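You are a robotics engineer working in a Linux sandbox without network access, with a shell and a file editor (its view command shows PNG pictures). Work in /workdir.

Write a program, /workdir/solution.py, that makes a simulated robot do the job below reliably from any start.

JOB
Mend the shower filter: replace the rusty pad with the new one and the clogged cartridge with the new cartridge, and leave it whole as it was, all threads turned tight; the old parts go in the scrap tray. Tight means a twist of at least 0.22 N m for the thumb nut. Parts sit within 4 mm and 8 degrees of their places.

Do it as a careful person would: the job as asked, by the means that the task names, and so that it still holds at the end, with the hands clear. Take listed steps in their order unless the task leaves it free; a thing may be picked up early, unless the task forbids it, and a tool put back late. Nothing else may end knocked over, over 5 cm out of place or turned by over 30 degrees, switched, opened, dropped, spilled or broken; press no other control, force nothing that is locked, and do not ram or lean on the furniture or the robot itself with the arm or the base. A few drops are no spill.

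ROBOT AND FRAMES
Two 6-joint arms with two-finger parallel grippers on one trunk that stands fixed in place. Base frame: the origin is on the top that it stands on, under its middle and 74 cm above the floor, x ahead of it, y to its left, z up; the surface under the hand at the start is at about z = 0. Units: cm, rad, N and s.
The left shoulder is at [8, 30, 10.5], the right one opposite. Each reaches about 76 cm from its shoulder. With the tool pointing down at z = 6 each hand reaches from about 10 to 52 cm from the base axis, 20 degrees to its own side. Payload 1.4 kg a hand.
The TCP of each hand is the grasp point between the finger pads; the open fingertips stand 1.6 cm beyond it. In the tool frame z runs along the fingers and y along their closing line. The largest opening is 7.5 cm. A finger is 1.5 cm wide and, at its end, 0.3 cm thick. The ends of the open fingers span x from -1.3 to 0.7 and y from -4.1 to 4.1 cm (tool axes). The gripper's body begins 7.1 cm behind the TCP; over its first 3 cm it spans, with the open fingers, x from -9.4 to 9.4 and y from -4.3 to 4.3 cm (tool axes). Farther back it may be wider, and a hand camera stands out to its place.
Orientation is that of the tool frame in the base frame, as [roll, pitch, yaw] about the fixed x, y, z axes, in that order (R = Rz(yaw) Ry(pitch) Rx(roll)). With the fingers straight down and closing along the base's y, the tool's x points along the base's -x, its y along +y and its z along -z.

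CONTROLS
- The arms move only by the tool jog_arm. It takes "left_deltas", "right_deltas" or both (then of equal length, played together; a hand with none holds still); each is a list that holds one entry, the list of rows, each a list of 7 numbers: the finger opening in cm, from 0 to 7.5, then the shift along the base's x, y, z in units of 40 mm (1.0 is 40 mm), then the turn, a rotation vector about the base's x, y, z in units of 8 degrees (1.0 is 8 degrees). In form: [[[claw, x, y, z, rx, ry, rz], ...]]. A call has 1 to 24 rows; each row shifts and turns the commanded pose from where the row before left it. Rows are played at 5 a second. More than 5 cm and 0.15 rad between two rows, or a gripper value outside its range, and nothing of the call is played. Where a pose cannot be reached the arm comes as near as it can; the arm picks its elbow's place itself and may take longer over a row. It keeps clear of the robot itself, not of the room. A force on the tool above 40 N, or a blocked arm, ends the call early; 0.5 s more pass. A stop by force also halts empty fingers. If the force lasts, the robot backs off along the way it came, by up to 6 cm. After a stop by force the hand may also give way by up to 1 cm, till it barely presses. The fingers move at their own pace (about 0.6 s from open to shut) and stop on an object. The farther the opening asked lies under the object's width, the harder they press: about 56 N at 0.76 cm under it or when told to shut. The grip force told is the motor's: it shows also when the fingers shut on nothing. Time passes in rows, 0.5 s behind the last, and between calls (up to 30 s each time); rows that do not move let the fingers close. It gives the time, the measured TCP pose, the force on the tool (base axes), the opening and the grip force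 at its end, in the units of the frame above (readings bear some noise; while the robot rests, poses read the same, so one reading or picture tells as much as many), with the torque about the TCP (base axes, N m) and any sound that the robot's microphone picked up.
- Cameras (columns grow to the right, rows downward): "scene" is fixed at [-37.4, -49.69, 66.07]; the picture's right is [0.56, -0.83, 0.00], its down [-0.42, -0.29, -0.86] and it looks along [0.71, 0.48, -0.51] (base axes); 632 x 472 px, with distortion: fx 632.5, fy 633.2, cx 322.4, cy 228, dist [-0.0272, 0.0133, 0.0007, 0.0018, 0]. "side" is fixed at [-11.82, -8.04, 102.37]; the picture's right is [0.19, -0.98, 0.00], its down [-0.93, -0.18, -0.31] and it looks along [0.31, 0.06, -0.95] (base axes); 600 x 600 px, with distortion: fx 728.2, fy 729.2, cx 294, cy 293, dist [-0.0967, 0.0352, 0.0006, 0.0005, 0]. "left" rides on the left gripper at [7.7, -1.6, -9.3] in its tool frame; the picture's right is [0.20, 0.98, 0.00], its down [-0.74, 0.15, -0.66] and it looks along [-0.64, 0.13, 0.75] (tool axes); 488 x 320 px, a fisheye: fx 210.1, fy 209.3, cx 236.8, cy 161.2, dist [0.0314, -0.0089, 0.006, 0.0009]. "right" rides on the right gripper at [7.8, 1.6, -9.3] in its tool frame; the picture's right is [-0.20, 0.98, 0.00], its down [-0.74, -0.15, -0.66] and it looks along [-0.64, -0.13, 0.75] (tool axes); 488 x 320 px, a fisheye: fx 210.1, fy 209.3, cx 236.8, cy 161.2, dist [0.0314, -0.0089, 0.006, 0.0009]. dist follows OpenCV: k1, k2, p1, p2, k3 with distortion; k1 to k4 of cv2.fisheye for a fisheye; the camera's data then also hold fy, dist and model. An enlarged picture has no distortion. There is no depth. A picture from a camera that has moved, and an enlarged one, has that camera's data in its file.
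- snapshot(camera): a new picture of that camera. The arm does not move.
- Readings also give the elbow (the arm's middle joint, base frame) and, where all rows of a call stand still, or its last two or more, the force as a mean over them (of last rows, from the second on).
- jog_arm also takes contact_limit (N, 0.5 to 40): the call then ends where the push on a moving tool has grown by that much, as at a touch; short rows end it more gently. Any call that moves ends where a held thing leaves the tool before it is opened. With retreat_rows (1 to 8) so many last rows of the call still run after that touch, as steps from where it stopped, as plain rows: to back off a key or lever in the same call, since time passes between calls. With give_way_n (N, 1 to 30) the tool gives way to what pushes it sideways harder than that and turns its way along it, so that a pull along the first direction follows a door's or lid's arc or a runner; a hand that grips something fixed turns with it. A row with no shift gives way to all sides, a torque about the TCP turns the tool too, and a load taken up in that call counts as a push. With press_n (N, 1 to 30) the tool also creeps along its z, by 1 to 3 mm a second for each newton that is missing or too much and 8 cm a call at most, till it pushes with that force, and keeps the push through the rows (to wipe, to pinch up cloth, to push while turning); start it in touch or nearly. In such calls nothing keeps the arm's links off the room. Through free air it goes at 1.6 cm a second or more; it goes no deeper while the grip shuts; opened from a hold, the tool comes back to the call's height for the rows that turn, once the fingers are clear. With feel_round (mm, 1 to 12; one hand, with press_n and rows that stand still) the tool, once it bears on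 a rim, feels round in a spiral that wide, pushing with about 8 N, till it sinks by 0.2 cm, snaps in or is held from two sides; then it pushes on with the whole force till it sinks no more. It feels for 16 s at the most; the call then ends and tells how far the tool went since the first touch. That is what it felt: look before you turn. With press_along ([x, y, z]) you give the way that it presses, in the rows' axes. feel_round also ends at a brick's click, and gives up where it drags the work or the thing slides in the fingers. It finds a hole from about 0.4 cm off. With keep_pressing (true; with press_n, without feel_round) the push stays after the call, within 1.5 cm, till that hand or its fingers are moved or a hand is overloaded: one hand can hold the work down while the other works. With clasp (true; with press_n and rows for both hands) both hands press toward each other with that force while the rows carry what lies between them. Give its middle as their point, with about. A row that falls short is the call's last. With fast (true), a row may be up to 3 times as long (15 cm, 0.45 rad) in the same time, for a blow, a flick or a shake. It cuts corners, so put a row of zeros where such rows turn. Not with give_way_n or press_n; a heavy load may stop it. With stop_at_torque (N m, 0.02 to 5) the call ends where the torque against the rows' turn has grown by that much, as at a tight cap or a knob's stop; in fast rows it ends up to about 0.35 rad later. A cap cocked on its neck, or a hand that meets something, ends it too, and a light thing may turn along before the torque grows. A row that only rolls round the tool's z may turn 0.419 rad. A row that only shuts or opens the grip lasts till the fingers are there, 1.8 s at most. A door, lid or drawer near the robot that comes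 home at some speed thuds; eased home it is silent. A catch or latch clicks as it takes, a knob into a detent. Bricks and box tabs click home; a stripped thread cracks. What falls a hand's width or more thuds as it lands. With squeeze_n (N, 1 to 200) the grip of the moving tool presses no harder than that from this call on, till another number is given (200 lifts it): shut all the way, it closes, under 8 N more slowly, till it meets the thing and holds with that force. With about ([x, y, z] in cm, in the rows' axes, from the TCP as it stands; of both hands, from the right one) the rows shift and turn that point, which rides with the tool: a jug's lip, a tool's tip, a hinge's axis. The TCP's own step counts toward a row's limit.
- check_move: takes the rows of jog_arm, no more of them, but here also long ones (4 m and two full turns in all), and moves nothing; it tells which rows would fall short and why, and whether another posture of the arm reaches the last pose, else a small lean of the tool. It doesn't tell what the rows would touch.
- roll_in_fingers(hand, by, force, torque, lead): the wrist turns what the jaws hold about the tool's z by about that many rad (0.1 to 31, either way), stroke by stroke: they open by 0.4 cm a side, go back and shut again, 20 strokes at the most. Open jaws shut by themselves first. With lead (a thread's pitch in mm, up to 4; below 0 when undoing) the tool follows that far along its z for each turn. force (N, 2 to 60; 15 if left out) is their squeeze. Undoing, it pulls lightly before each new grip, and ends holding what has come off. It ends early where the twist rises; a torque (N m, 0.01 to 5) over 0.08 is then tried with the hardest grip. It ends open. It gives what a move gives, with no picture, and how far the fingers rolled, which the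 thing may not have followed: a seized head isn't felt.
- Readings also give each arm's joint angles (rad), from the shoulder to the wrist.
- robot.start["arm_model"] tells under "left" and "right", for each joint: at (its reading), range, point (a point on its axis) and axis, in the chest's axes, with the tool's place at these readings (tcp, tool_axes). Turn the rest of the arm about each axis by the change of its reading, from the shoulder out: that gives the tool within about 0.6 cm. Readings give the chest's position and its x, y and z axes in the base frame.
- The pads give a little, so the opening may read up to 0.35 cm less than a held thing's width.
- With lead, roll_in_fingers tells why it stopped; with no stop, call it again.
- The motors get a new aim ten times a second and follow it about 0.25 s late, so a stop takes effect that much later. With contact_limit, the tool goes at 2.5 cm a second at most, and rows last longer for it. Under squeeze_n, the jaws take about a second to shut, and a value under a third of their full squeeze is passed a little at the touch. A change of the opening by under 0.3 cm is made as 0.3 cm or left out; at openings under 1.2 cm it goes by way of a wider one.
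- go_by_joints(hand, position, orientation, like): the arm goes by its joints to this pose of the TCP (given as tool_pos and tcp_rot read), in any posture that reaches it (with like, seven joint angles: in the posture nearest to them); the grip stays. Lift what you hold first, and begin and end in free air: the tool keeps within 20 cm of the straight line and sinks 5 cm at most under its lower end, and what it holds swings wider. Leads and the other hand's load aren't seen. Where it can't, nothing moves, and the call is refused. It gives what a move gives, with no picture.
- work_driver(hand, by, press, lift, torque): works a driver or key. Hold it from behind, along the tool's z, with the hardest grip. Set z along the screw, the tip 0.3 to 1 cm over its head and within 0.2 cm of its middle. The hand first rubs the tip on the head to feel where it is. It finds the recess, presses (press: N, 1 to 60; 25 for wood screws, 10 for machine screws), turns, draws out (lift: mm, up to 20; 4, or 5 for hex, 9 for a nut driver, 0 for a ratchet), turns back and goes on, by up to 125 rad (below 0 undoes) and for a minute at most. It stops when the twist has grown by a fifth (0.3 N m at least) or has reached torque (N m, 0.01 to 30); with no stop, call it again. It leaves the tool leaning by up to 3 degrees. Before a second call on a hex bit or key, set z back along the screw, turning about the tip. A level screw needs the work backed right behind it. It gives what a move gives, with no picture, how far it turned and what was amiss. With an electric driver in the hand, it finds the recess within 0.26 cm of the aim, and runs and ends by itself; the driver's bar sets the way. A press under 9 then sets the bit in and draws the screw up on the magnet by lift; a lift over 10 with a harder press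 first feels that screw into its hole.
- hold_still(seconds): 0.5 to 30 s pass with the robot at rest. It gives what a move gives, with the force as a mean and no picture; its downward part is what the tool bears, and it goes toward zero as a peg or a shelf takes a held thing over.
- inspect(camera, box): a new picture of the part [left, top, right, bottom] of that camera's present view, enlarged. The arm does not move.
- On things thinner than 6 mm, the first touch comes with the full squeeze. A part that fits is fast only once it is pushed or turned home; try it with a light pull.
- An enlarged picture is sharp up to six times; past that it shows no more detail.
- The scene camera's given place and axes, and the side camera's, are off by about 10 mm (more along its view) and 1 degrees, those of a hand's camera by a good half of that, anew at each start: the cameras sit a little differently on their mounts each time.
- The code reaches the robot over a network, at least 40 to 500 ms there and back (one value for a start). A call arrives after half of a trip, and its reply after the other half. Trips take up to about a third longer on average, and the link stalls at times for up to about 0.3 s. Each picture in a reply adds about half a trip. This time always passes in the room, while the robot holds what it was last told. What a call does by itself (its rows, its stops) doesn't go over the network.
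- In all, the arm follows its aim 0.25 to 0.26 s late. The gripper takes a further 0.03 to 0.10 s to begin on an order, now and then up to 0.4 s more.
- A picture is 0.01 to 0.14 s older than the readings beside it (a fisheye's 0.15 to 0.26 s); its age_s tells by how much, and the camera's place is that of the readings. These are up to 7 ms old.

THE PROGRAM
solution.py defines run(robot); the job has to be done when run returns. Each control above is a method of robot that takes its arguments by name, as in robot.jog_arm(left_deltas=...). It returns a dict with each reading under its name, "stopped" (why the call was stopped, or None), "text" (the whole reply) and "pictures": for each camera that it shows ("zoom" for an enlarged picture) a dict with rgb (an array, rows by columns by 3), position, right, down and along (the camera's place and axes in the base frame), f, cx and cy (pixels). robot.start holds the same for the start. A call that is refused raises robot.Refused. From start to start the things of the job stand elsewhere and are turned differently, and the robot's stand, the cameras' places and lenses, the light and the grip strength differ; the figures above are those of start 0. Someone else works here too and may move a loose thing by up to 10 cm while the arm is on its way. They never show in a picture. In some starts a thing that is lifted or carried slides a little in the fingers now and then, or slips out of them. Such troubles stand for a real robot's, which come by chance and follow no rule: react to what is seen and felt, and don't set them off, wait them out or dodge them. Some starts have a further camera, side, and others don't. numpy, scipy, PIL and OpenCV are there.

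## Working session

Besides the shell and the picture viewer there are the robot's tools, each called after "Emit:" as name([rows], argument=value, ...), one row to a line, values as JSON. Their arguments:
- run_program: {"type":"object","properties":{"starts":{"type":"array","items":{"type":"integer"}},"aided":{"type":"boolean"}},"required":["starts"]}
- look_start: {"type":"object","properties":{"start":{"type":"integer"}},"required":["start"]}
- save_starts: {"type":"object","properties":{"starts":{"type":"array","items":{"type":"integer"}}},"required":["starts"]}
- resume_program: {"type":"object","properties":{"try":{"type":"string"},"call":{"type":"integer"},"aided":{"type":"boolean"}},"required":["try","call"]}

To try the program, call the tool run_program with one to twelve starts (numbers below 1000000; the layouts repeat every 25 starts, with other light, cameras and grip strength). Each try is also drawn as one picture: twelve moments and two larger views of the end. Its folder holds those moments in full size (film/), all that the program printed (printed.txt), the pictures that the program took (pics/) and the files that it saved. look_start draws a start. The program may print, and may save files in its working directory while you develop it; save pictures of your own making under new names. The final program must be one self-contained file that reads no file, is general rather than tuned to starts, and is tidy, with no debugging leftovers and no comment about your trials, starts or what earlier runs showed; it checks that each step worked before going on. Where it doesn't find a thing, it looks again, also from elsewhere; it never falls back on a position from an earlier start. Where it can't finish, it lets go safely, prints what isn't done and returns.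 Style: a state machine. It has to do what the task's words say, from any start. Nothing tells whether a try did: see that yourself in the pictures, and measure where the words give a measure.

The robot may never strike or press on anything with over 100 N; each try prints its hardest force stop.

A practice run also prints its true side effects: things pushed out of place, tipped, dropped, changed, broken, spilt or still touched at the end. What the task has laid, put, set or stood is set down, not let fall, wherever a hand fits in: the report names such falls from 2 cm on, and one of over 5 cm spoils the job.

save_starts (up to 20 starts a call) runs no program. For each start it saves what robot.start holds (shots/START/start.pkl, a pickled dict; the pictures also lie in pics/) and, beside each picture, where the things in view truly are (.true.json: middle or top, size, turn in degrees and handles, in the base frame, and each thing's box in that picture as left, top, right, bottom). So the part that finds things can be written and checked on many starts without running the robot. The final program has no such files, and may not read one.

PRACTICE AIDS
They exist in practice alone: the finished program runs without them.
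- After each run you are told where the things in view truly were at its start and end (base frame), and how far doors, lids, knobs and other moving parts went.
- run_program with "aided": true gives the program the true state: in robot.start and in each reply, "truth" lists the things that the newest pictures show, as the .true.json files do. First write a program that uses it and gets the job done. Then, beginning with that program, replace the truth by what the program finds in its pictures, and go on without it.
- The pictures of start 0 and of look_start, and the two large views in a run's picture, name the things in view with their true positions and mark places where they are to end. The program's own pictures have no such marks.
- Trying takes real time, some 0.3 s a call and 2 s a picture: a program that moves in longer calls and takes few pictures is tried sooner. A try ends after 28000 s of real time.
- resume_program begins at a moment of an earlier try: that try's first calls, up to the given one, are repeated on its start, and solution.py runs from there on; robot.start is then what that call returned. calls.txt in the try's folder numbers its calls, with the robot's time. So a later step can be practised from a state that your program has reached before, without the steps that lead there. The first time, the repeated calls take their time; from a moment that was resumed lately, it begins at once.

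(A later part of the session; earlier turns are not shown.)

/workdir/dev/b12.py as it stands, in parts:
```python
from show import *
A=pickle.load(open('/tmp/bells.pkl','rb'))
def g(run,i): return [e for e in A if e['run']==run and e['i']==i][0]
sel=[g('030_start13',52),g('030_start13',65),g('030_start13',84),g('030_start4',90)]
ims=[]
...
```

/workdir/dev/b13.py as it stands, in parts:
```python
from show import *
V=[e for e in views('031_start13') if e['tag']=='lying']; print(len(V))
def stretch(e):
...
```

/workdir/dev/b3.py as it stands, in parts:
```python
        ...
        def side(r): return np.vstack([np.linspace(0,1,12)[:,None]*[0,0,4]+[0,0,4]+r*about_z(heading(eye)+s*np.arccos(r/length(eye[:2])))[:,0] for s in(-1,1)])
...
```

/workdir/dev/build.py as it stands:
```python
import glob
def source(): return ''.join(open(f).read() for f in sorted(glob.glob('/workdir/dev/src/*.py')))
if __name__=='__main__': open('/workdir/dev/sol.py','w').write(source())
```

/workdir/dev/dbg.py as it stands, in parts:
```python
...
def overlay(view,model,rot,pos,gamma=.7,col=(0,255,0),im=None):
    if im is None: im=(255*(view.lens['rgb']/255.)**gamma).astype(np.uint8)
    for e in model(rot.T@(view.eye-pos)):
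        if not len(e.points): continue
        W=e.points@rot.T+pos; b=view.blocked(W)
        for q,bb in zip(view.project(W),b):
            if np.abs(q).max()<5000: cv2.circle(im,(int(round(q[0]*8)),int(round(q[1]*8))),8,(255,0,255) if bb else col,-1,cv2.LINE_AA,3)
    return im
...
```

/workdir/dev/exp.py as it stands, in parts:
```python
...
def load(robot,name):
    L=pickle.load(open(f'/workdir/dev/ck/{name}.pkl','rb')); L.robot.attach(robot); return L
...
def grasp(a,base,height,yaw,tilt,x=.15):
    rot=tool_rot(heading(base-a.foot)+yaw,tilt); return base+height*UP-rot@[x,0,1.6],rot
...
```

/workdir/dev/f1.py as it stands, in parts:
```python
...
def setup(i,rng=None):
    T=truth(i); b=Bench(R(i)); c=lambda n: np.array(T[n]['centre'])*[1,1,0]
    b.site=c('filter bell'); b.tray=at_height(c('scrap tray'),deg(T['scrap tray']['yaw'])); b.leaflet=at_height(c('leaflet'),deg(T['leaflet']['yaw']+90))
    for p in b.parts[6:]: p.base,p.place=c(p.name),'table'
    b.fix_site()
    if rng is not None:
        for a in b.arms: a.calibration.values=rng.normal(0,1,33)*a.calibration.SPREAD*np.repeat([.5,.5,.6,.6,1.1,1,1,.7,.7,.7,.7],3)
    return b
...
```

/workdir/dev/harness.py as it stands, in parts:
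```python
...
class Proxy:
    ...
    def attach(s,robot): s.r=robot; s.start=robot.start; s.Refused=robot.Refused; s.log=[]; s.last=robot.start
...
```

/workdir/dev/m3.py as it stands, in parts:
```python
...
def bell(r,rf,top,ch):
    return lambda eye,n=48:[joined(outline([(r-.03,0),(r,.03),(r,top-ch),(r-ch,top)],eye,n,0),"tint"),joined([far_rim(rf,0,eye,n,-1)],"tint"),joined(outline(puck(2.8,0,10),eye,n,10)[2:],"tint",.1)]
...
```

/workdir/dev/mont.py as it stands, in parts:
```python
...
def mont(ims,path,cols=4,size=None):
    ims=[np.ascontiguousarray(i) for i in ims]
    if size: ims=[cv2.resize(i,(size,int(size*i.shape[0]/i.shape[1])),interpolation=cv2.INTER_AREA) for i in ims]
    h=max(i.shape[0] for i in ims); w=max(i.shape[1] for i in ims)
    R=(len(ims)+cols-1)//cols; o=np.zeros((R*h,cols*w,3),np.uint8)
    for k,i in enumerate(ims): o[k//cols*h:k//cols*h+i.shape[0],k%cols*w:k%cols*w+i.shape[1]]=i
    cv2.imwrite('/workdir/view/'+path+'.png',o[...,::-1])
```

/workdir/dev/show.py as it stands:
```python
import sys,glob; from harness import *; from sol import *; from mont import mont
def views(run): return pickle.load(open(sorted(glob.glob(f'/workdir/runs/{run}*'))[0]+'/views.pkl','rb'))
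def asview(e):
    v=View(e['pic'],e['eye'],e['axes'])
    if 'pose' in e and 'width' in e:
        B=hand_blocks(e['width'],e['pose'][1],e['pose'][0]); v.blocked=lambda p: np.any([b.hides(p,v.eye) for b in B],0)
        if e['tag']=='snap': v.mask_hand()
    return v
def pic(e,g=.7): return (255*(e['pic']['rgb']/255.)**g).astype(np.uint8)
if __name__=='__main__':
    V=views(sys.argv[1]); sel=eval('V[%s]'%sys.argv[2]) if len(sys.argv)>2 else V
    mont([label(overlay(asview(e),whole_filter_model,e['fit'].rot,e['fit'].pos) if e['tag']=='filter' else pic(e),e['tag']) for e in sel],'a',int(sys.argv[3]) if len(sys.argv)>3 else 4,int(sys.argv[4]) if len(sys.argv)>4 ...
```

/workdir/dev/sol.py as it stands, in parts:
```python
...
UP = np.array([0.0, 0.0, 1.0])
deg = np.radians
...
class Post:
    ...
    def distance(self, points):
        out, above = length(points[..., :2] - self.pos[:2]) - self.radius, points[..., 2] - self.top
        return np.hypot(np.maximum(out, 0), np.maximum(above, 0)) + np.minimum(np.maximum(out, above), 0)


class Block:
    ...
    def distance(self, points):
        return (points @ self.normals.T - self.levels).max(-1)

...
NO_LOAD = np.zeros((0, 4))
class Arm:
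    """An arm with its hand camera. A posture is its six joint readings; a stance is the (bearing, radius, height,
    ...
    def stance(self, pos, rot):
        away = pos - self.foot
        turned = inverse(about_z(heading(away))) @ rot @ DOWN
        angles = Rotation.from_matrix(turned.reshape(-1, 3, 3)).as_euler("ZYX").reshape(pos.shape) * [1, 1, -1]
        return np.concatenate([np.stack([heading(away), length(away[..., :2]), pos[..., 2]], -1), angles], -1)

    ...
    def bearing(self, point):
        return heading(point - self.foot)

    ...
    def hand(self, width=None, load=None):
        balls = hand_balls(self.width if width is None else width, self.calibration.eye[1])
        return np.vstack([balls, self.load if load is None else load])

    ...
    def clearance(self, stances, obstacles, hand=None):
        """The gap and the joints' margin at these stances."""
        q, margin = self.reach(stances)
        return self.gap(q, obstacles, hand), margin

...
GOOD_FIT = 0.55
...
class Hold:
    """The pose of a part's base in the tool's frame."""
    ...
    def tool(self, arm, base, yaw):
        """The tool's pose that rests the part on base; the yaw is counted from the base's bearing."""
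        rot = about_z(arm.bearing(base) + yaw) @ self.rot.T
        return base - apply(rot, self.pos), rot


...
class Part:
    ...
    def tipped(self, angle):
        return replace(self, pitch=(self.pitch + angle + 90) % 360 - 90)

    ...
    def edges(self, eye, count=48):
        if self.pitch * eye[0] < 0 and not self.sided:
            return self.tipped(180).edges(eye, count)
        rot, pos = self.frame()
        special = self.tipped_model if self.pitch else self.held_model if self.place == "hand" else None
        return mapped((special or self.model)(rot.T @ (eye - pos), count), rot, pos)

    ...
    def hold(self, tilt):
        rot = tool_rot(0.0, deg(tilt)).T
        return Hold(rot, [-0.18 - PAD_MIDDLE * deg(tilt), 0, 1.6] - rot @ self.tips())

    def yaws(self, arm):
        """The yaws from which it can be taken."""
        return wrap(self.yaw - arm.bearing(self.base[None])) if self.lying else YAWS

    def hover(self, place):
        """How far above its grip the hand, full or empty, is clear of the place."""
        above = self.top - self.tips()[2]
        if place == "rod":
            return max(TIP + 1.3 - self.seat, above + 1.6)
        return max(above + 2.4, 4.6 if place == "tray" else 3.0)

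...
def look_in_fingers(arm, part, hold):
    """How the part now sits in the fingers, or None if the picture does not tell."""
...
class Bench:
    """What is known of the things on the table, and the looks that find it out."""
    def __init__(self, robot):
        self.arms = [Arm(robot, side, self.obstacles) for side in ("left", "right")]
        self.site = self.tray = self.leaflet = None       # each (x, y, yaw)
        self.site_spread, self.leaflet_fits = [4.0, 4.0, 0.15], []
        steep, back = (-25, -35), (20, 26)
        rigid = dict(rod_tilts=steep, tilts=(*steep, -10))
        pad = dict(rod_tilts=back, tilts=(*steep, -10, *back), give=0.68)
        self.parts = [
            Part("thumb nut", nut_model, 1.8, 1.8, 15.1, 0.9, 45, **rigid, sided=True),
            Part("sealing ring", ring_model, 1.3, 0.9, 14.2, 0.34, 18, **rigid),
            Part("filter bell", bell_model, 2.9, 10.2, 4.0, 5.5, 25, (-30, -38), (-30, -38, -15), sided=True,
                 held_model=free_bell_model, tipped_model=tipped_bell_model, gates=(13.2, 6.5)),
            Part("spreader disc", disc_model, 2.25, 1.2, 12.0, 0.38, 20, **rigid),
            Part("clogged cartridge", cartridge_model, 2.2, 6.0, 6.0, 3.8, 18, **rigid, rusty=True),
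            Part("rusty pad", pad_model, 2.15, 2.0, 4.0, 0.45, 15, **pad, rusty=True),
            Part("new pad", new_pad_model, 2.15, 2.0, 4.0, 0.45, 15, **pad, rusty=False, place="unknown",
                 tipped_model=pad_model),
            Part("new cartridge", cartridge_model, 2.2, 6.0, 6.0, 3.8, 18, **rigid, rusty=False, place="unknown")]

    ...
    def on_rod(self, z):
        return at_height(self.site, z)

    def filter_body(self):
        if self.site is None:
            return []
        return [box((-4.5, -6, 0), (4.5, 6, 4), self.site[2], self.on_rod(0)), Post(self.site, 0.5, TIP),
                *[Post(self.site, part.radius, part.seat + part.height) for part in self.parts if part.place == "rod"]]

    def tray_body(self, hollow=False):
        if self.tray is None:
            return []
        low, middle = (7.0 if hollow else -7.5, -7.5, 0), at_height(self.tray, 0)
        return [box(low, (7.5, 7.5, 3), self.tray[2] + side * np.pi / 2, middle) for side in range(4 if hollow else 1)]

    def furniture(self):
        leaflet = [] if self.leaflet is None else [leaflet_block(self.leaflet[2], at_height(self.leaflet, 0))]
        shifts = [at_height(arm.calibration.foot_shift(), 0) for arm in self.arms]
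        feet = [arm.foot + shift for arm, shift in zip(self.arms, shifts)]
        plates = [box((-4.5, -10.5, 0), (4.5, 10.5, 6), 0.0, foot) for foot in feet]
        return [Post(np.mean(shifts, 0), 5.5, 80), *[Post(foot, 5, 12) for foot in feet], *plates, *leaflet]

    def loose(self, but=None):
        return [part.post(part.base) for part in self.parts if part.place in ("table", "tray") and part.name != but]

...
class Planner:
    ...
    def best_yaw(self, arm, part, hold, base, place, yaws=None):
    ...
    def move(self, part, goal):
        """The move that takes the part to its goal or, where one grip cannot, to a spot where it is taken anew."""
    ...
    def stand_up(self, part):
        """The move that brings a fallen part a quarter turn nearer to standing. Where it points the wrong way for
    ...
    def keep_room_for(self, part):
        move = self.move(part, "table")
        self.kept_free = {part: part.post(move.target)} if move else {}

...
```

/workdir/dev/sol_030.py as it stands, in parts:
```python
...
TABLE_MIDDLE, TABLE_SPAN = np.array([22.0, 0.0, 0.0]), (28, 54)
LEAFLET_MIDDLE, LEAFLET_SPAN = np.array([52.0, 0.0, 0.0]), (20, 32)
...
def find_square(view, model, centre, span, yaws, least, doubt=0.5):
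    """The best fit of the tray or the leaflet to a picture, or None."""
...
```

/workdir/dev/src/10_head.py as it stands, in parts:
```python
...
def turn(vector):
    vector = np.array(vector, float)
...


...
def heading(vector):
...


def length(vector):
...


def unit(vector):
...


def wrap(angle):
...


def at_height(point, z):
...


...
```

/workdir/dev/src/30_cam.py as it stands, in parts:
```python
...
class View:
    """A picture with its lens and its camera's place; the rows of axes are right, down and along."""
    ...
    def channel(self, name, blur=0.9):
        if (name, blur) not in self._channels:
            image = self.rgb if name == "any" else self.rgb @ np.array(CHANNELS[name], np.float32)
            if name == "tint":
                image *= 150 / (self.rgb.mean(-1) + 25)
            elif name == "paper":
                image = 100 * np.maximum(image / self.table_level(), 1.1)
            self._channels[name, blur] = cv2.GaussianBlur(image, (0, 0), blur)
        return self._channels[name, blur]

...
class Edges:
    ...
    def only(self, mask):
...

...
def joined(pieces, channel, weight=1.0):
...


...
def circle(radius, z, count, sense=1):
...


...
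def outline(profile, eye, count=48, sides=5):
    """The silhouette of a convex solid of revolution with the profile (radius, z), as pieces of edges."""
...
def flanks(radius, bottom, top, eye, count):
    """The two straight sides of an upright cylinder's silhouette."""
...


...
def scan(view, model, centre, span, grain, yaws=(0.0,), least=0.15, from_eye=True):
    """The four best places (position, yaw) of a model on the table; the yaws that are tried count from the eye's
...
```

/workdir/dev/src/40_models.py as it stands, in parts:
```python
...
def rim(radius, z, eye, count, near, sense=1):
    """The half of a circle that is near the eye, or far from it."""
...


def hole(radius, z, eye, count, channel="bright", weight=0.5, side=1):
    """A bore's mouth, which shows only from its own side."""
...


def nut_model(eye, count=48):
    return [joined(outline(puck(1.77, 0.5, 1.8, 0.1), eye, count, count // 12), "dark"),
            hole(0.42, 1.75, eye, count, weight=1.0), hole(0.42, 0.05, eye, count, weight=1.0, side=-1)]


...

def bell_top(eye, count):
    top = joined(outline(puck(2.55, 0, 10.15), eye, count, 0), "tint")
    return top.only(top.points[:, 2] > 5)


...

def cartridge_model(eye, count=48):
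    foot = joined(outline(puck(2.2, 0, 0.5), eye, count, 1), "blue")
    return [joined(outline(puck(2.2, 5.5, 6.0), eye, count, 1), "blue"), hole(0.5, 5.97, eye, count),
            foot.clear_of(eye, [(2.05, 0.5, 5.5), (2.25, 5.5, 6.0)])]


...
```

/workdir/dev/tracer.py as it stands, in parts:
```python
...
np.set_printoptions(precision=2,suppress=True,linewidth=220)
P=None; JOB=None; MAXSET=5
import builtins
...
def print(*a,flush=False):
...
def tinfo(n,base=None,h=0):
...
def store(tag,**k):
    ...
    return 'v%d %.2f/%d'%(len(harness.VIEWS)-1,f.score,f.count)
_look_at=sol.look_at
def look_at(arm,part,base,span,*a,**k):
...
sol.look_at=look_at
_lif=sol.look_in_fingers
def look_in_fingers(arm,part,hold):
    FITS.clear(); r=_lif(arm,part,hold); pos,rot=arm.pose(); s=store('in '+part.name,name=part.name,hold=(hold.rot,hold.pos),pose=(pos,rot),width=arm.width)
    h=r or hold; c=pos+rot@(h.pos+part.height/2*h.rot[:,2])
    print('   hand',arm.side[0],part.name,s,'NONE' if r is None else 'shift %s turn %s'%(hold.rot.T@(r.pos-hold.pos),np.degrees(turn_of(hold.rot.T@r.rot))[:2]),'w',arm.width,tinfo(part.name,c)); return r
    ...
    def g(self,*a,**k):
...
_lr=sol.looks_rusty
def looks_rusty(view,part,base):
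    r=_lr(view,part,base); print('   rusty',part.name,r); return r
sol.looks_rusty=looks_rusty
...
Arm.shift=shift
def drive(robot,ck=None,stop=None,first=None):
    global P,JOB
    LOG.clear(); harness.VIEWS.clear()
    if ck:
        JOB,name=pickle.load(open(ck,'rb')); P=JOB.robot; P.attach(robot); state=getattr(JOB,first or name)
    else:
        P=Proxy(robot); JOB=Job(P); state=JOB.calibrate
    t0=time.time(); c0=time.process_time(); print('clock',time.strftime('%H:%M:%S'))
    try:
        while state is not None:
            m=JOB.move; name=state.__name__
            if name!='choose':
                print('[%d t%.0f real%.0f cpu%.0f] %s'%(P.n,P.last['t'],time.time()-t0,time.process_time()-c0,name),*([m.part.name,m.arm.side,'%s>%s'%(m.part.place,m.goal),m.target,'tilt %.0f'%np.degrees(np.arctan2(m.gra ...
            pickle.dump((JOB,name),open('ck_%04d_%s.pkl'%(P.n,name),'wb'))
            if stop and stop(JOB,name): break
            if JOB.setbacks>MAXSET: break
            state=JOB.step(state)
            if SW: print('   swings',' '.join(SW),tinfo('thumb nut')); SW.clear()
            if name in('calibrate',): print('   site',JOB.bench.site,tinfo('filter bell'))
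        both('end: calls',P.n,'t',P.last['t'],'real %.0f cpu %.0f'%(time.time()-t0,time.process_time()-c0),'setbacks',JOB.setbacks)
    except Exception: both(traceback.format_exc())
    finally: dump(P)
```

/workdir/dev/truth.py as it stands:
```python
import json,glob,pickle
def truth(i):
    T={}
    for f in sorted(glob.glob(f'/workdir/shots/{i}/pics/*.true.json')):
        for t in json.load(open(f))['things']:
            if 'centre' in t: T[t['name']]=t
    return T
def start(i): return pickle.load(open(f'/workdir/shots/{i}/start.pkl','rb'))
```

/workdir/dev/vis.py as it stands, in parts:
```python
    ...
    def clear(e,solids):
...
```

```bash
cd /workdir/dev && python3 - <<'EOF'
s=open('tracer.py').read()
i=s.index('_look_at=sol.look_at'); j=s.index('_lif=sol')
s=s[:i]+'''_fp=sol.fit_part
def fit_part(view,part,base,span):
    FITS.clear(); r=_fp(view,part,base,span); a=ARM[0]
    s=store('at '+part.name,name=part.name,base=np.array(base),span=span,pose=a.pose(),width=a.width,pitch=part.pitch,yaw=part.yaw)
    print('   look',a.side[0],part.name,'p%d'%part.pitch if part.pitch else '',s,'NONE' if r.score<GOOD_FIT else 'at %s moved %s'%(r.pos,r.pos-base)+(' yaw %.0f'%np.degrees(heading(r.rot[:,0])) if part.lying else ''),tinfo(part.name,r.pos,part.top)); return r
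sol.fit_part=fit_part
ARM=[None]; _zoom=Arm.zoom
def zoom(arm,*a): ARM[0]=arm; return _zoom(arm,*a)
Arm.zoom=zoom
_note=Arm.note
def note(arm,reply):
    _note(arm,reply); arm.force=np.array(reply.get(arm.side+'_mean force',reply[arm.side+'_force']))
Arm.note=note
def upgrade(job):
    class R: start=job.robot.start
    fresh=Bench(R).parts
    for old,new in zip(job.bench.parts,fresh):
        keepv={k:v for k,v in old.__dict__.items() if k in('place','base','pitch','yaw')}
        old.__dict__.clear(); old.__dict__.update(new.__dict__); old.__dict__.update(keepv)
'''+s[j:]
s=s.replace("c=pos+rot@(h.pos+part.height/2*h.rot[:,2])","c=pos+rot@(h.pos+part.top/2*h.rot[:,2])")
s=s.replace('''def looks_rusty(view,part,base):
    r=_lr(view,part,base)''','''def looks_rusty(view,part):
    r=_lr(view,part)''')
s=s.replace("P.attach(robot); state=","P.attach(robot); upgrade(JOB); state=")
s=s.replace("'tilt %.0f'%np.degrees(np.arctan2(m.grasp.rot[2,0],-m.grasp.rot[2,2]))]","'tilt %.0f'%tl(m.grasp),'' if not m.landing else 'pitch %d>%d tilt2 %.0f'%(m.part.pitch,m.landing[0],tl(m.landing[1]))]")
s=s.replace("def drive(","def tl(h): return np.degrees(np.arctan2(h.rot[2,0],-h.rot[2,2]))\nsol.rusty_pad_model=sol.held_bell_model=None\ndef drive(")
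s=s.replace("MAXSET=5","MAXSET=8")
open('tracer.py','w').write(s)
EOF
cat > t1.py <<'EOF'
from show import *
import time
from truth import start
class R:
    def __init__(s): s.start=start(0)
B=Bench(R()); nut,ring,bell,disc,oc,op,npad,nc=B.parts
class Ar:
    def __init__(s,e): s.v=asview(e); s.e=e; s.width=e['width']
    def zoom(s,*a): return s.v
    def pose(s): return s.e['pose']
if __name__=='__main__':
    V=views('031_start13'); ims=[]
    for sn,e in zip([e for e in V if e['tag']=='snap'],[e for e in V if e['tag']=='lying']):
        v=asview(sn); t=time.time(); g=replace(bell,pitch=90)
        c=scan(v,lambda eye:g.edges(eye,18),np.array([20,-20,0.]),16,.6,deg(np.arange(-90,90,15)),.42); t=time.time()-t
        up=scan(v,lambda eye:bell.edges(eye,18),np.array([20,-20,0.]),16,.45,[0.],.42)
        out=[]
        for base,g.yaw in c[:1]:
            for w in (g,g.tipped(180)):
                f=fit_part(asview(e),w,base,1.2); out.append('%.2f %s top %.0f %s'%(f.score,f.pos,np.degrees(wrap(heading(f.rot[:,0])+(w.pitch<0)*np.pi)),np.round(f.shares,1)))
                if f.score>.7 and len(ims)<6: ims.append(overlay(asview(e),w.edges,f.rot,f.pos))
        ups=[round(fit_part(asview(e),w,b,1.2).score,2) for b,_ in up for w in(bell,bell.tipped(180))]
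        print('%.1fs'%t,len(c),' | '.join(out),'upright',ups)
    mont(ims,'a',3,420)
EOF
python3 t1.py
```

```text
0.3s 0  upright [np.float64(0.18), np.float64(0.12)]
0.3s 1 0.70 [ 24.68 -27.38   0.03] top 88 [0.8 0.7 0.5] | 0.51 [ 24.39 -27.44   0.29] top -91 [0.6 0.  0.7] upright []
0.5s 1 0.56 [ 24.54 -27.11  -0.09] top 90 [0.8 0.6 0.2] | 0.47 [ 24.54 -27.21   0.27] top -90 [0.7 0.  0.5] upright []
0.3s 0  upright []
0.3s 1 0.62 [ 24.93 -27.94   0.01] top 88 [0.8 0.5 0.5] | 0.41 [ 24.77 -28.25   0.2 ] top -92 [0.4 0.  0.8] upright [np.float64(0.23), np.float64(0.2)]
0.2s 1 0.63 [ 24.81 -26.93  -0.1 ] top 89 [0.8 0.5 0.4] | 0.46 [ 24.71 -27.04   0.24] top -91 [0.6 0.  0.5] upright []
0.2s 0  upright []
0.2s 1 0.71 [ 24.79 -27.22   0.14] top 88 [0.8 0.7 0.5] | 0.47 [ 24.53 -27.32   0.36] top -92 [0.6 0.  0.7] upright []
0.2s 0  upright []
0.3s 0  upright []
0.3s 1 0.41 [ 24.61 -27.53  -0.11] top 92 [0.5 0.4 0.2] | 0.27 [ 24.46 -28.01   0.02] top -86 [0.4 0.  0.3] upright []
0.3s 1 0.63 [ 24.87 -27.05  -0.14] top 89 [0.7 0.6 0.5] | 0.39 [ 24.87 -27.17   0.21] top -91 [0.5 0.1 0.5] upright []
```

View /workdir/view/a.png

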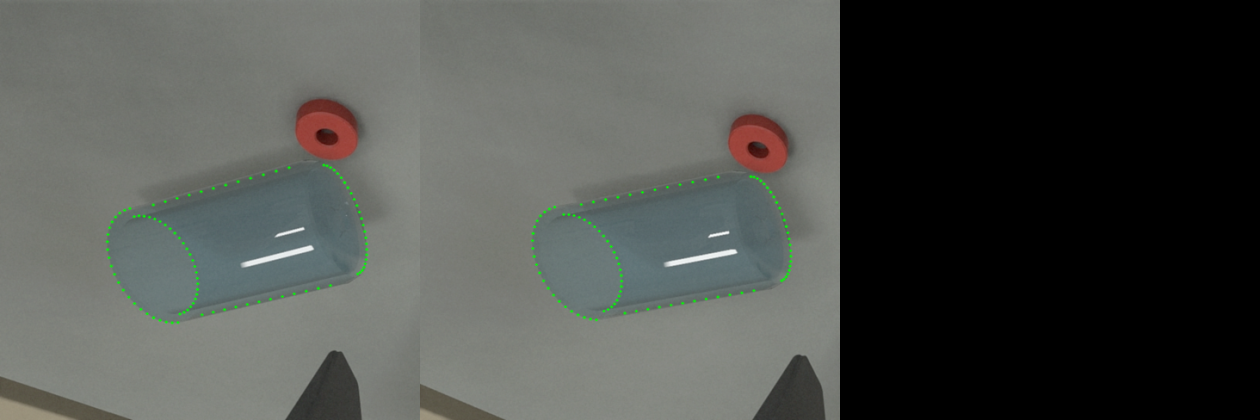

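```bash
cd /workdir/dev && cat > t2.py <<'EOF'
from t1 import *
A=pickle.load(open('/tmp/bells.pkl','rb')); V=views('031_start13')
G=[1,0]
_ch=View.channel
def ch(s,name,blur=.9):
    if name!='tint': return _ch(s,name,blur)
    if ('T',blur) not in s._channels: s._channels['T',blur]=G[0]*_ch(s,name,max(blur,G[1]*s.f/1000))
    return s._channels['T',blur]
View.channel=ch
FS=[]; _f=sol.fit_edges
def fe(*a,**k): f=_f(*a,**k); FS.append(f); return f
sol.fit_edges=fe
print([round(e['pic']['f']) for e in V[:6]],[round(e['pic']['f']) for e in A[:6]])
for G[0],G[1] in((1,0),(2,0),(2,2.5),(3,2.5),(3,4),(5,4)):
    L=[];n=0
    for sn,e in zip([e for e in V if e['tag']=='snap'],[e for e in V if e['tag']=='lying']):
        g=replace(bell,pitch=90,yaw=deg(83)); v=asview(sn)
        c=scan(v,lambda eye:g.edges(eye,18),np.array([20,-20,0.]),16,.6,deg(np.arange(-90,90,15)),.42); n+=bool(c) and length(c[0][0]-[24.7,-27.3,0])<1.5
        L.append([fit_part(asview(e),w,np.array([24.3,-27,0.]),1.2).score for w in(g,g.tipped(180))])
    L=np.array(L); S={}; false=[]
    for e in A:
        c=np.array(e['truth']['filter bell']['centre'])
        if e['tag'][:2]=='at':
            bell.place='table'; f=fit_part(asview(e),bell,e['base'],e['span'])
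            if e['run']=='030_start13' or length(e['base'][:2]-c[:2])>3: false.append(f.score); continue
            S.setdefault(e['span'],[]).append(f.score)
            if e['span']==1.2: S.setdefault('flip',[]).append(f.score-fit_part(asview(e),bell.tipped(180),e['base'],e['span']).score)
        else:
            bell.place='hand'; FS.clear(); look_in_fingers(Ar(e),bell,Hold(*e['hold'])); S.setdefault('in',[]).append(max(f.score for f in FS))
    print(G,'scan',n,'lying %.2f min %.2f gap min %.2f'%(L[:,0].mean(),L[:,0].min(),(L[:,0]-L[:,1]).min()),'false max %.2f'%max(false),' '.join('%s:%.2f/%.2f'%(k,np.mean(v),min(v)) for k,v in S.items()),flush=True)
EOF
python3 t2.py
```

```text
[210, 493, 210, 642, 210, 516] [359, 453, 375, 380, 356, 636]
[1, 0] scan 7 lying 0.65 min 0.31 gap min -0.12 false max 0.41 in:0.75/0.51 1.0:0.73/0.61 2.5:0.79/0.64 0.7:0.78/0.60 0.5:0.67/0.52 1.2:0.80/0.68 flip:0.33/0.24
[2, 0] scan 11 lying 0.74 min 0.53 gap min 0.13 false max 0.46 in:0.82/0.71 1.0:0.77/0.66 2.5:0.81/0.65 0.7:0.81/0.66 0.5:0.69/0.56 1.2:0.82/0.71 flip:0.26/0.18
[2, 2.5] scan 11 lying 0.70 min 0.50 gap min 0.08 false max 0.46 in:0.82/0.73 1.0:0.76/0.63 2.5:0.81/0.65 0.7:0.81/0.64 0.5:0.67/0.54 1.2:0.82/0.71 flip:0.30/0.17
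[3, 2.5] scan 11 lying 0.73 min 0.58 gap min 0.09 false max 0.47 in:0.84/0.74 1.0:0.77/0.63 2.5:0.81/0.65 0.7:0.81/0.64 0.5:0.69/0.56 1.2:0.82/0.72 flip:0.30/0.16
[3, 4] scan 11 lying 0.71 min 0.48 gap min 0.03 false max 0.48 in:0.79/0.72 1.0:0.76/0.62 2.5:0.81/0.65 0.7:0.80/0.64 0.5:0.68/0.54 1.2:0.79/0.70 flip:0.26/0.15
[5, 4] scan 11 lying 0.73 min 0.53 gap min 0.06 false max 0.52 in:0.81/0.72 1.0:0.76/0.63 2.5:0.81/0.65 0.7:0.79/0.62 0.5:0.69/0.54 1.2:0.79/0.70 flip:0.28/0.13
```

```bash
cd /workdir/dev && sed -i 's|image \*= 150 / (self.rgb.mean(-1) + 25)|image *= 375 / (self.rgb.mean(-1) + 25)|' src/30_cam.py && python3 build.py && cat > t3.py <<'EOF'
from t1 import *
A=pickle.load(open('/tmp/bells.pkl','rb')); V=views('031_start13')
FS=[]; _f=sol.fit_edges
def fe(*a,**k): f=_f(*a,**k); FS.append(f); return f
sol.fit_edges=fe
def mk(R=2.92,r=2.55,H=10.15,m=2.52,cut=.0,F=2.8,ch='tint',z0=0):
    def free(eye,count=48):
        points, along, inward = circle(m, z0, count, -1)
        facing=-inward@unit(at_height(eye,0))
        mouth = joined([(points, along, inward)], "tint").only(((((eye - points) * inward).sum(1) < 0) == (eye[2] < 0)))
        mouth = mouth.only(np.abs(unit(mouth.points*[1,1,0])@unit(at_height(eye,0)))>cut)
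        o=joined(outline([(R, 0), (r, H)], eye, count, 0), "tint")
        return [o.only(np.abs(unit(o.points*[1,1,0])@unit(at_height(eye,0)))>cut), mouth]
    def tip(eye,count=48): return [*free(eye,count), joined(flanks(F, 1, 9, eye, count // 4), ch)]
    return free,tip
def test(**k):
    bell.held_model,bell.tipped_model=mk(**k); L=[]; S=[]; sh=[]; sh2=[]
    for e in [e for e in V if e['tag']=='lying']:
        g=replace(bell,pitch=90,yaw=deg(83),place='table'); fs=[fit_part(asview(e),w,np.array([24.3,-27,0.]),1.2) for w in(g,g.tipped(180))]
        L.append([f.score for f in fs]); sh.append(fs[0].shares)
    for e in A:
        if e['tag'][:2]=='in':
            bell.place='hand'; FS.clear(); look_in_fingers(Ar(e),bell,Hold(*e['hold'])); f=max(FS,key=lambda f:f.score); S.append(f.score); sh2.append(f.shares)
    L=np.array(L); print(k,'lying %.2f min %.2f gap min %.2f mean %.2f'%(L[:,0].mean(),L[:,0].min(),(L[:,0]-L[:,1]).min(),(L[:,0]-L[:,1]).mean()),np.nanmean(sh,0),'in %.2f/%.2f'%(np.mean(S),min(S)),np.nanmean(sh2,0),flush=True)
test(); test(cut=.3); test(cut=.3,r=2.65); test(cut=.3,r=2.75,H=10.0); test(cut=.3,r=2.45,H=10.2); test(cut=.3,m=2.45); test(cut=.3,F=2.88,ch='dark'); test(cut=.3,F=2.72); test(cut=.3,F=2.88);test(cut=.3,R=2.87)
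EOF
python3 t3.py
```

```text
{} lying 0.74 min 0.53 gap min 0.06 mean 0.21 [0.81 0.69 0.67] in 0.83/0.73 [0.85 0.79]
{'cut': 0.3} lying 0.78 min 0.43 gap min 0.00 mean 0.20 [0.85 0.85 0.61] in 0.93/0.80 [0.91 0.96]
{'cut': 0.3, 'r': 2.65} lying 0.79 min 0.47 gap min 0.05 mean 0.22 [0.87 0.85 0.6 ] in 0.91/0.79 [0.89 0.96]
{'cut': 0.3, 'r': 2.75, 'H': 10.0} lying 0.79 min 0.49 gap min 0.06 mean 0.18 [0.85 0.85 0.64] in 0.87/0.80 [0.82 0.96]
{'cut': 0.3, 'r': 2.45, 'H': 10.2} lying 0.80 min 0.57 gap min 0.14 mean 0.24 [0.83 0.85 0.72] in 0.94/0.79 [0.92 0.97]
{'cut': 0.3, 'm': 2.45} lying 0.79 min 0.50 gap min 0.04 mean 0.21 [0.85 0.84 0.66] in 0.95/0.86 [0.94 0.97]
{'cut': 0.3, 'F': 2.88, 'ch': 'dark'} lying 0.84 min 0.58 gap min 0.07 mean 0.28 [0.84 0.87 0.83] in 0.93/0.80 [0.91 0.96]
{'cut': 0.3, 'F': 2.72} lying 0.77 min 0.47 gap min 0.04 mean 0.21 [0.87 0.86 0.53] in 0.93/0.80 [0.91 0.96]
{'cut': 0.3, 'F': 2.88} lying 0.86 min 0.77 gap min 0.24 mean 0.32 [0.9  0.89 0.78] in 0.93/0.80 [0.91 0.96]
{'cut': 0.3, 'R': 2.87} lying 0.81 min 0.56 gap min 0.13 mean 0.22 [0.87 0.84 0.69] in 0.94/0.78 [0.93 0.97]
```

```bash
cd /workdir/dev && python3 - <<'EOF'
def between(path,a,b,new):
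    s=open(path).read(); i=s.index(a); j=s.index(b,i); open(path,'w').write(s[:i]+new+s[j:])
between('src/40_models.py','def bell_top','def cartridge_model','''def bell_ends(eye, count):
    ends = joined(outline([(2.9, 0), (2.53, 10.17)], eye, count, 0), "tint")
    return ends.only(np.abs(unit(ends.points[:, :2]) @ unit(eye[:2])) > 0.25)


def bell_model(eye, count=48):
    ends = bell_ends(eye, count)
    return [joined([rim(2.92, 0, eye, count, True), *flanks(2.88, 1, 9, eye, count // 4)], "dark"),
            joined([rim(2.55, 0, eye, count, True)], "tint"), ends.only(ends.points[:, 2] > 5)]


def free_bell_model(eye, count=48):
    """Where the bell does not stand on its mouth, that shows as a paler patch."""
    return [bell_ends(eye, count), joined([rim(2.48, 0, eye, count, eye[2] < 0, -1)], "tint")]


def tipped_bell_model(eye, count=48):
    return [*free_bell_model(eye, count), joined(flanks(2.88, 1, 9, eye, count // 4), "tint")]


''')
s=open('t2.py').read().replace("((1,0),(2,0),(2,2.5),(3,2.5),(3,4),(5,4))","((1,0),)")
open('t2.py','w').write(s)
EOF
python3 build.py; python3 t2.py
cat > t4.py <<'EOF'
from t1 import *
import sol_030 as old
# nut flip discrimination, tray scan old/new
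up=[];dn=[];tr=[]
for d in sorted(glob.glob('../runs/030*')):
    V=pickle.load(open(d+'/views.pkl','rb'))
    for i,e in enumerate(V):
        if e['tag']=='at thumb nut' and e['span']>.6:
            t=e['truth']['thumb nut']; nut.place='table'
            if length(e['base'][:2]-np.array(t['centre'][:2]))>3: continue
            s=[fit_part(asview(e),w,at_height(e['base'],0),e['span']).score for w in(nut,nut.tipped(180))]
            (dn if t['tilt']>90 else up).append(s)
    for e in [e for e in V if e['tag']=='snap'][:5]:
        v=asview(e); a=old.find_square(v,tray_model,TABLE_MIDDLE,TABLE_SPAN,deg(np.arange(-45,45,9)),.3,2.)
        b=find_square(v,tray_model,scan(v,tray_model,TABLE_MIDDLE,TABLE_SPAN,1.2,deg(np.arange(-45,45,9)),.3),2.)
        c=old.find_square(v,leaflet_model,LEAFLET_MIDDLE,LEAFLET_SPAN,deg(np.arange(-32,33,4)),.2)
        f=find_square(v,leaflet_model,scan(v,leaflet_model,LEAFLET_MIDDLE,LEAFLET_SPAN,1.2,deg(np.arange(-32,33,4)),.2,False))
        tr.append([x is not None for x in(a,b,c,f)]+[0 if a is None or b is None else length(a.pos-b.pos),0 if c is None or f is None else length(c.pos-f.pos)])
up=np.array(up); print('upright',len(up),up.mean(0),'min',up[:,0].min(),'gaps',np.sort(up[:,0]-up[:,1])[:8]); print('down',np.array(dn))
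tr=np.array(tr); print(tr[:,:4].sum(0),np.sort(tr[:,4])[-4:],np.sort(tr[:,5])[-4:])
EOF
python3 t4.py
```

```text
[210, 493, 210, 642, 210, 516] [359, 453, 375, 380, 356, 636]
[1, 0] scan 11 lying 0.82 min 0.53 gap min 0.16 false max 0.48 in:0.95/0.89 1.0:0.80/0.43 2.5:0.88/0.72 0.7:0.84/0.67 0.5:0.77/0.65 1.2:0.86/0.76 flip:0.23/0.14
upright 29 [0.91 0.61] min 0.8309859154929577 gaps [0.17 0.18 0.18 0.18 0.19 0.19 0.2  0.2 ]
down [[0.7  0.88]
 [0.73 0.87]
 [0.62 0.73]]
[33. 33. 18. 17.] [0.06 0.07 0.08 0.23] [0. 0. 0. 0.]
```

```bash
cd /workdir/dev && python3 - <<'EOF'
s=open('src/40_models.py').read()
s=s.replace('''            hole(0.42, 1.75, eye, count, weight=1.0), hole(0.42, 0.05, eye, count, weight=1.0, side=-1)]
''','''            hole(0.42, 1.75, eye, count, weight=1.0), hole(0.42, 0.05, eye, count, weight=1.0, side=-1),
            hole(0.95, 0.05, eye, count, "any", side=-1)]
''')
open('src/40_models.py','w').write(s)
s=open('t4.py').read(); s=s.replace("if e['tag']=='snap'][:5]","if e['tag']=='snap'][:0]").replace("tr=np.array(tr);","#"); open('t4.py','w').write(s)
EOF
python3 build.py; python3 t4.py
cat > f2.py <<'EOF'
from f1 import *
def tl(h): return round(np.degrees(np.arctan2(h.rot[2,0],-h.rot[2,2])))
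def sim(i,name,pitch,seed):
    rng=np.random.default_rng(seed*1000+i); b=setup(i,rng); P=Planner(b); nut,ring,bell,disc,oc,op,npad,nc=b.parts
    part=[p for p in b.parts if p.name==name][0]; P.keep_room_for(bell)
    for p in (nut,ring,bell,disc):
        if p is part: break
        m=P.move(p,'table'); p.base,p.place=m.target,'table'
    part.place='unknown'; part.pitch=pitch
    while True:
        base=b.on_rod(0)+np.r_[rng.uniform(-15,15),rng.uniform(-28,28),0]; yaw=rng.uniform(-np.pi,np.pi); part.yaw=yaw
        ends=base+np.outer(np.linspace(-1,1,5),[np.cos(yaw),np.sin(yaw),0])*max(0,part.height/2-.5)*part.lying+UP
        if min(t.distance(ends).min() for t in [*b.furniture(),*b.filter_body(),*b.tray_body(),*b.loose()])>part.radius: break
    part.base,part.place=base,'table'; out=[]; t=time.time()
    for k in range(6):
        m=P.stand_up(part)
        if m is None: out.append('FAIL'); break
        y0=P.best_yaw(m.arm,part,m.hold,part.base,'table',part.yaws(m.arm)); p0=part.pitch
        part.pitch=m.landing[0]; y=P.best_yaw(m.arm,part,m.landing[1],m.target,'table',m.yaws)
        out.append('%s p%d>%d t%d>%d y%.0f>%.0f'%(m.arm.side[0],p0,part.pitch,tl(m.grasp),tl(m.landing[1]),np.degrees(y0),np.degrees(y)))
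        part.base,part.yaw=m.target,m.arm.bearing(m.target)+y
        if not part.pitch: break
    else: out.append('LOOP')
    return out,base,time.time()-t
if __name__=='__main__':
    for name,pitch in eval(sys.argv[2]):
        R_=[sim(i,name,pitch,s) for i in eval(sys.argv[1]) for s in (0,1)]
        print(name,'moves',np.bincount([len(o) for o,_,_ in R_ if o[-1] not in('FAIL','LOOP')]),'fail',sum(o[-1] in('FAIL','LOOP') for o,_,_ in R_),'time %.1f'%np.mean([t for *_,t in R_]))
        for o,b,t in R_[:4]+[r for r in R_ if r[0][-1] in('FAIL','LOOP')][:5]: print('   ',b[:2],o,flush=True)
EOF
(python3 f2.py "range(0,25,2)" "[('filter bell',90),('new cartridge',90)]" > /tmp/a.txt 2>&1 &  python3 f2.py "range(0,25,2)" "[('thumb nut',180),('new pad',90)]" > /tmp/b.txt 2>&1; wait); cat /tmp/a.txt /tmp/b.txt
```

```text
upright 29 [0.91 0.52] min 0.8309859154929577 gaps [0.28 0.28 0.28 0.28 0.3  0.31 0.31 0.32]
down [[0.7  0.79]
 [0.73 0.87]
 [0.62 0.68]]
filter bell moves [0 7 8] fail 11 time 0.4
    [33.2 -6.1] ['FAIL']
    [ 21.4 -28.7] ['FAIL']
    [42.4 -5.3] ['l p-90>0 t40>-50 y-68>120']
    [ 23.4 -15.4] ['r p90>0 t-29>47 y-67>0']
    [33.2 -6.1] ['FAIL']
    [ 21.4 -28.7] ['FAIL']
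    [ 13.5 -12.5] ['FAIL']
    [ 7.8 -3.8] ['FAIL']
    [11.6  4.7] ['FAIL']
new cartridge moves [ 0 10  5] fail 11 time 0.6
    [11.7  2.2] ['r p-90>-90 t0>20 y-106>45', 'r p-90>0 t40>-50 y45>-128']
    [ 21.4 -28.7] ['r p90>0 t-35>55 y31>30']
    [42.4 -5.3] ['r p-90>0 t40>-50 y34>-105']
    [27.2 -0.5] ['r p-90>0 t40>-50 y92>-105']
    [42.5  1.1] ['FAIL']
    [ 7.8 -3.8] ['FAIL']
    [ 15.4 -15.4] ['FAIL']
    [22.6  6.5] ['FAIL']
    [33.9 23.2] ['FAIL']
thumb nut moves [ 0  0  4 11] fail 11 time 1.0
    [14.5 19.8] ['FAIL']
    [ 21.4 -28.7] ['r p180>90 t-29>47 y-105>-45', 'FAIL']
    [42.4 -5.3] ['r p180>90 t-29>47 y-120>15', 'l p-90>-90 t20>20 y-22>-45', 'l p-90>0 t44>-34 y-45>-90']
    [21.2 21.7] ['l p180>-90 t44>-34 y60>-90', 'l p-90>0 t44>-34 y-90>-90']
    [14.5 19.8] ['FAIL']
    [ 21.4 -28.7] ['r p180>90 t-29>47 y-105>-45', 'FAIL']
    [ 20.5 -13.6] ['r p180>90 t-29>47 y60>15', 'l p-90>-90 t20>20 y-22>-45', 'l p-90>-90 t20>20 y-45>-45', 'l p-90>-90 t20>20 y-45>-45', 'l p-90>-90 t20>20 y-45>-45', 'l p-90>-90 t20>20 y-45>-45', 'LOOP']
    [35.  12.1] ['FAIL']
    [38.1 17.9] ['l p180>90 t-29>47 y90>-15', 'FAIL']
new pad moves [] fail 26 time 1.7
    [14.5 19.8] ['r p-90>-90 t20>20 y51>-60', 'r p-90>-90 t20>20 y-60>-60', 'r p-90>-90 t20>20 y-60>-60', 'r p-90>-90 t20>20 y-60>-60', 'r p-90>-90 t20>20 y-60>-60', 'r p-90>-90 t20>20 y-60>-60', 'LOOP']
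    [ 16.7 -14.9] ['FAIL']
    [42.4 -5.3] ['r p-90>-90 t20>20 y34>0', 'r p-90>-90 t20>20 y0>0', 'r p-90>-90 t20>20 y0>0', 'r p-90>-90 t20>20 y0>0', 'r p-90>-90 t20>20 y0>0', 'r p-90>-90 t20>20 y0>0', 'LOOP']
    [21.2 21.7] ['l p-90>-90 t20>20 y-47>0', 'l p-90>-90 t20>20 y0>0', 'l p-90>-90 t20>20 y0>0', 'l p-90>-90 t20>20 y0>0', 'l p-90>-90 t20>20 y0>0', 'l p-90>-90 t20>20 y0>0', 'LOOP']
    [14.5 19.8] ['r p-90>-90 t20>20 y51>-60', 'r p-90>-90 t20>20 y-60>-60', 'r p-90>-90 t20>20 y-60>-60', 'r p-90>-90 t20>20 y-60>-60', 'r p-90>-90 t20>20 y-60>-60', 'r p-90>-90 t20>20 y-60>-60', 'LOOP']
    [ 16.7 -14.9] ['FAIL']
    [42.4 -5.3] ['r p-90>-90 t20>20 y34>0', 'r p-90>-90 t20>20 y0>0', 'r p-90>-90 t20>20 y0>0', 'r p-90>-90 t20>20 y0>0', 'r p-90>-90 t20>20 y0>0', 'r p-90>-90 t20>20 y0>0', 'LOOP']
    [21.2 21.7] ['l p-90>-90 t20>20 y-47>0', 'l p-90>-90 t20>20 y0>0', 'l p-90>-90 t20>20 y0>0', 'l p-90>-90 t20>20 y0>0', 'l p-90>-90 t20>20 y0>0', 'l p-90>-90 t20>20 y0>0', 'LOOP']
    [ 20.5 -13.6] ['r p-90>-90 t0>20 y-125>15', 'r p-90>-90 t20>20 y15>15', 'r p-90>-90 t20>20 y15>15', 'r p-90>-90 t20>20 y15>15', 'r p-90>-90 t20>20 y15>15', 'r p-90>-90 t20>20 y15>15', 'LOOP']
```

```bash
cd /workdir/dev && cat > f3.py <<'EOF'
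from f1 import *
def case(i,name,pitch,seed):
    rng=np.random.default_rng(seed*1000+i); b=setup(i,rng); P=Planner(b); nut,ring,bell,disc,oc,op,npad,nc=b.parts
    part=[p for p in b.parts if p.name==name][0]; P.keep_room_for(bell)
    for p in (nut,ring,bell,disc):
        if p is part: break
        m=P.move(p,'table'); p.base,p.place=m.target,'table'
    part.place='unknown'; part.pitch=pitch
    while True:
        base=b.on_rod(0)+np.r_[rng.uniform(-15,15),rng.uniform(-28,28),0]; yaw=rng.uniform(-np.pi,np.pi); part.yaw=yaw
        ends=base+np.outer(np.linspace(-1,1,5),[np.cos(yaw),np.sin(yaw),0])*max(0,part.height/2-.5)*part.lying+UP
        if min(t.distance(ends).min() for t in [*b.furniture(),*b.filter_body(),*b.tray_body(),*b.loose()])>part.radius: break
    part.base,part.place=base,'table'; return b,P,part
if __name__=='__main__':
  name=sys.argv[1]; TL=[-44,-35,-25,-15,-5,5,15,25,33]; LE=[0,-18,18]; T=[]
  for i in range(25):
    for s in (0,1):
        b,P,part=case(i,name,int(sys.argv[2]),s); ways=[part,replace(part.tipped(180),yaw=part.yaw+np.pi)] if part.lying else [part]
        E=np.full((len(TL),len(LE)),-np.inf); best=(-9,)
        for arm in b.arms:
            for w in ways:
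                for a,t in enumerate(TL):
                    for c,l in enumerate(LE):
                        h=w.hold(t); r=h.rot@turn([deg(l),0,0]); h=Hold(r,h.pos+w.top/2*(h.rot[:,2]-r[:,2]))
                        things=[*b.furniture(),*b.loose(w.name),*b.tray_body(),*b.filter_body()]
                        st=arm.stance(*h.tool(arm,w.base[None,None]+np.multiply.outer([0,w.hover('table')],UP)[:,None,None],w.yaws(arm)))
                        g,m=arm.clearance(st,things,arm.hand(w.opening,NO_LOAD)); g,m=g.min(0)[0],m.min(0)[0]
                        v=np.where(m>0,g,-8).max(); E[a,c]=max(E[a,c],v)
        T.append(E)
        if E.max()<.6:
            d={n:round(float(min([t.distance(part.base+UP) for t in ts],default=99)),1) for n,ts in dict(trunk=b.furniture()[:5],leaf=b.furniture()[5:],filt=b.filter_body(),tray=b.tray_body(),loose=b.loose(part.name)).items()}
            print(i,s,part.base[:2],'%.1f'%E.max(),{k:v for k,v in d.items() if v<10})
  T=np.array(T); print(name,'no lean',(T[:,:,0].max(1)>.6).mean(),'lean',(T.max((1,2))>.6).mean(),'gap>0',(T.max((1,2))>0).mean(),'per tilt',(T[:,:,0]>.6).mean(0))
EOF
(python3 f3.py "filter bell" 90 > /tmp/a.txt 2>&1 &  python3 f3.py "thumb nut" 180 > /tmp/b.txt 2>&1; wait); cat /tmp/a.txt /tmp/b.txt
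```

```text
0 1 [ 21.4 -28.7] 0.2 {'trunk': 9.9, 'loose': 7.6}
3 1 [31.4 -1.1] -0.6 {'leaf': 6.5, 'filt': 3.4}
7 1 [ 16.3 -33.7] 0.3 {'trunk': 4.8, 'loose': 6.5}
9 1 [11.3 16.3] 0.3 {'trunk': 4.4, 'filt': 7.7, 'loose': 4.2}
10 1 [ 7.8 -3.8] -0.4 {'trunk': 3.3, 'filt': 6.2}
17 0 [ 3.8 13.5] 0.2 {'trunk': 5.5}
17 1 [10.2  6.5] -0.8 {'trunk': 6.9, 'filt': 3.8}
20 0 [ 8.1 -6.9] 0.6 {'trunk': 5.9, 'filt': 5.9}
20 1 [ 9.7 12.3] 0.3 {'trunk': 7.6, 'loose': 3.4}
24 0 [14.9 -0.2] 0.1 {'trunk': 8.8, 'filt': 4.1}
filter bell no lean 0.72 lean 0.8 gap>0 0.94 per tilt [0.4 0.5 0.6 0.6 0.6 0.5 0.5 0.2 0.2]
4 1 [35.  12.1] 0.4 {'filt': 2.0, 'tray': 7.7}
10 1 [ 7.8 -3.8] 0.4 {'trunk': 3.3, 'filt': 6.2}
thumb nut no lean 0.94 lean 0.96 gap>0 1.0 per tilt [0.8 0.8 0.9 0.8 0.8 0.8 0.8 0.7 0.7]
```

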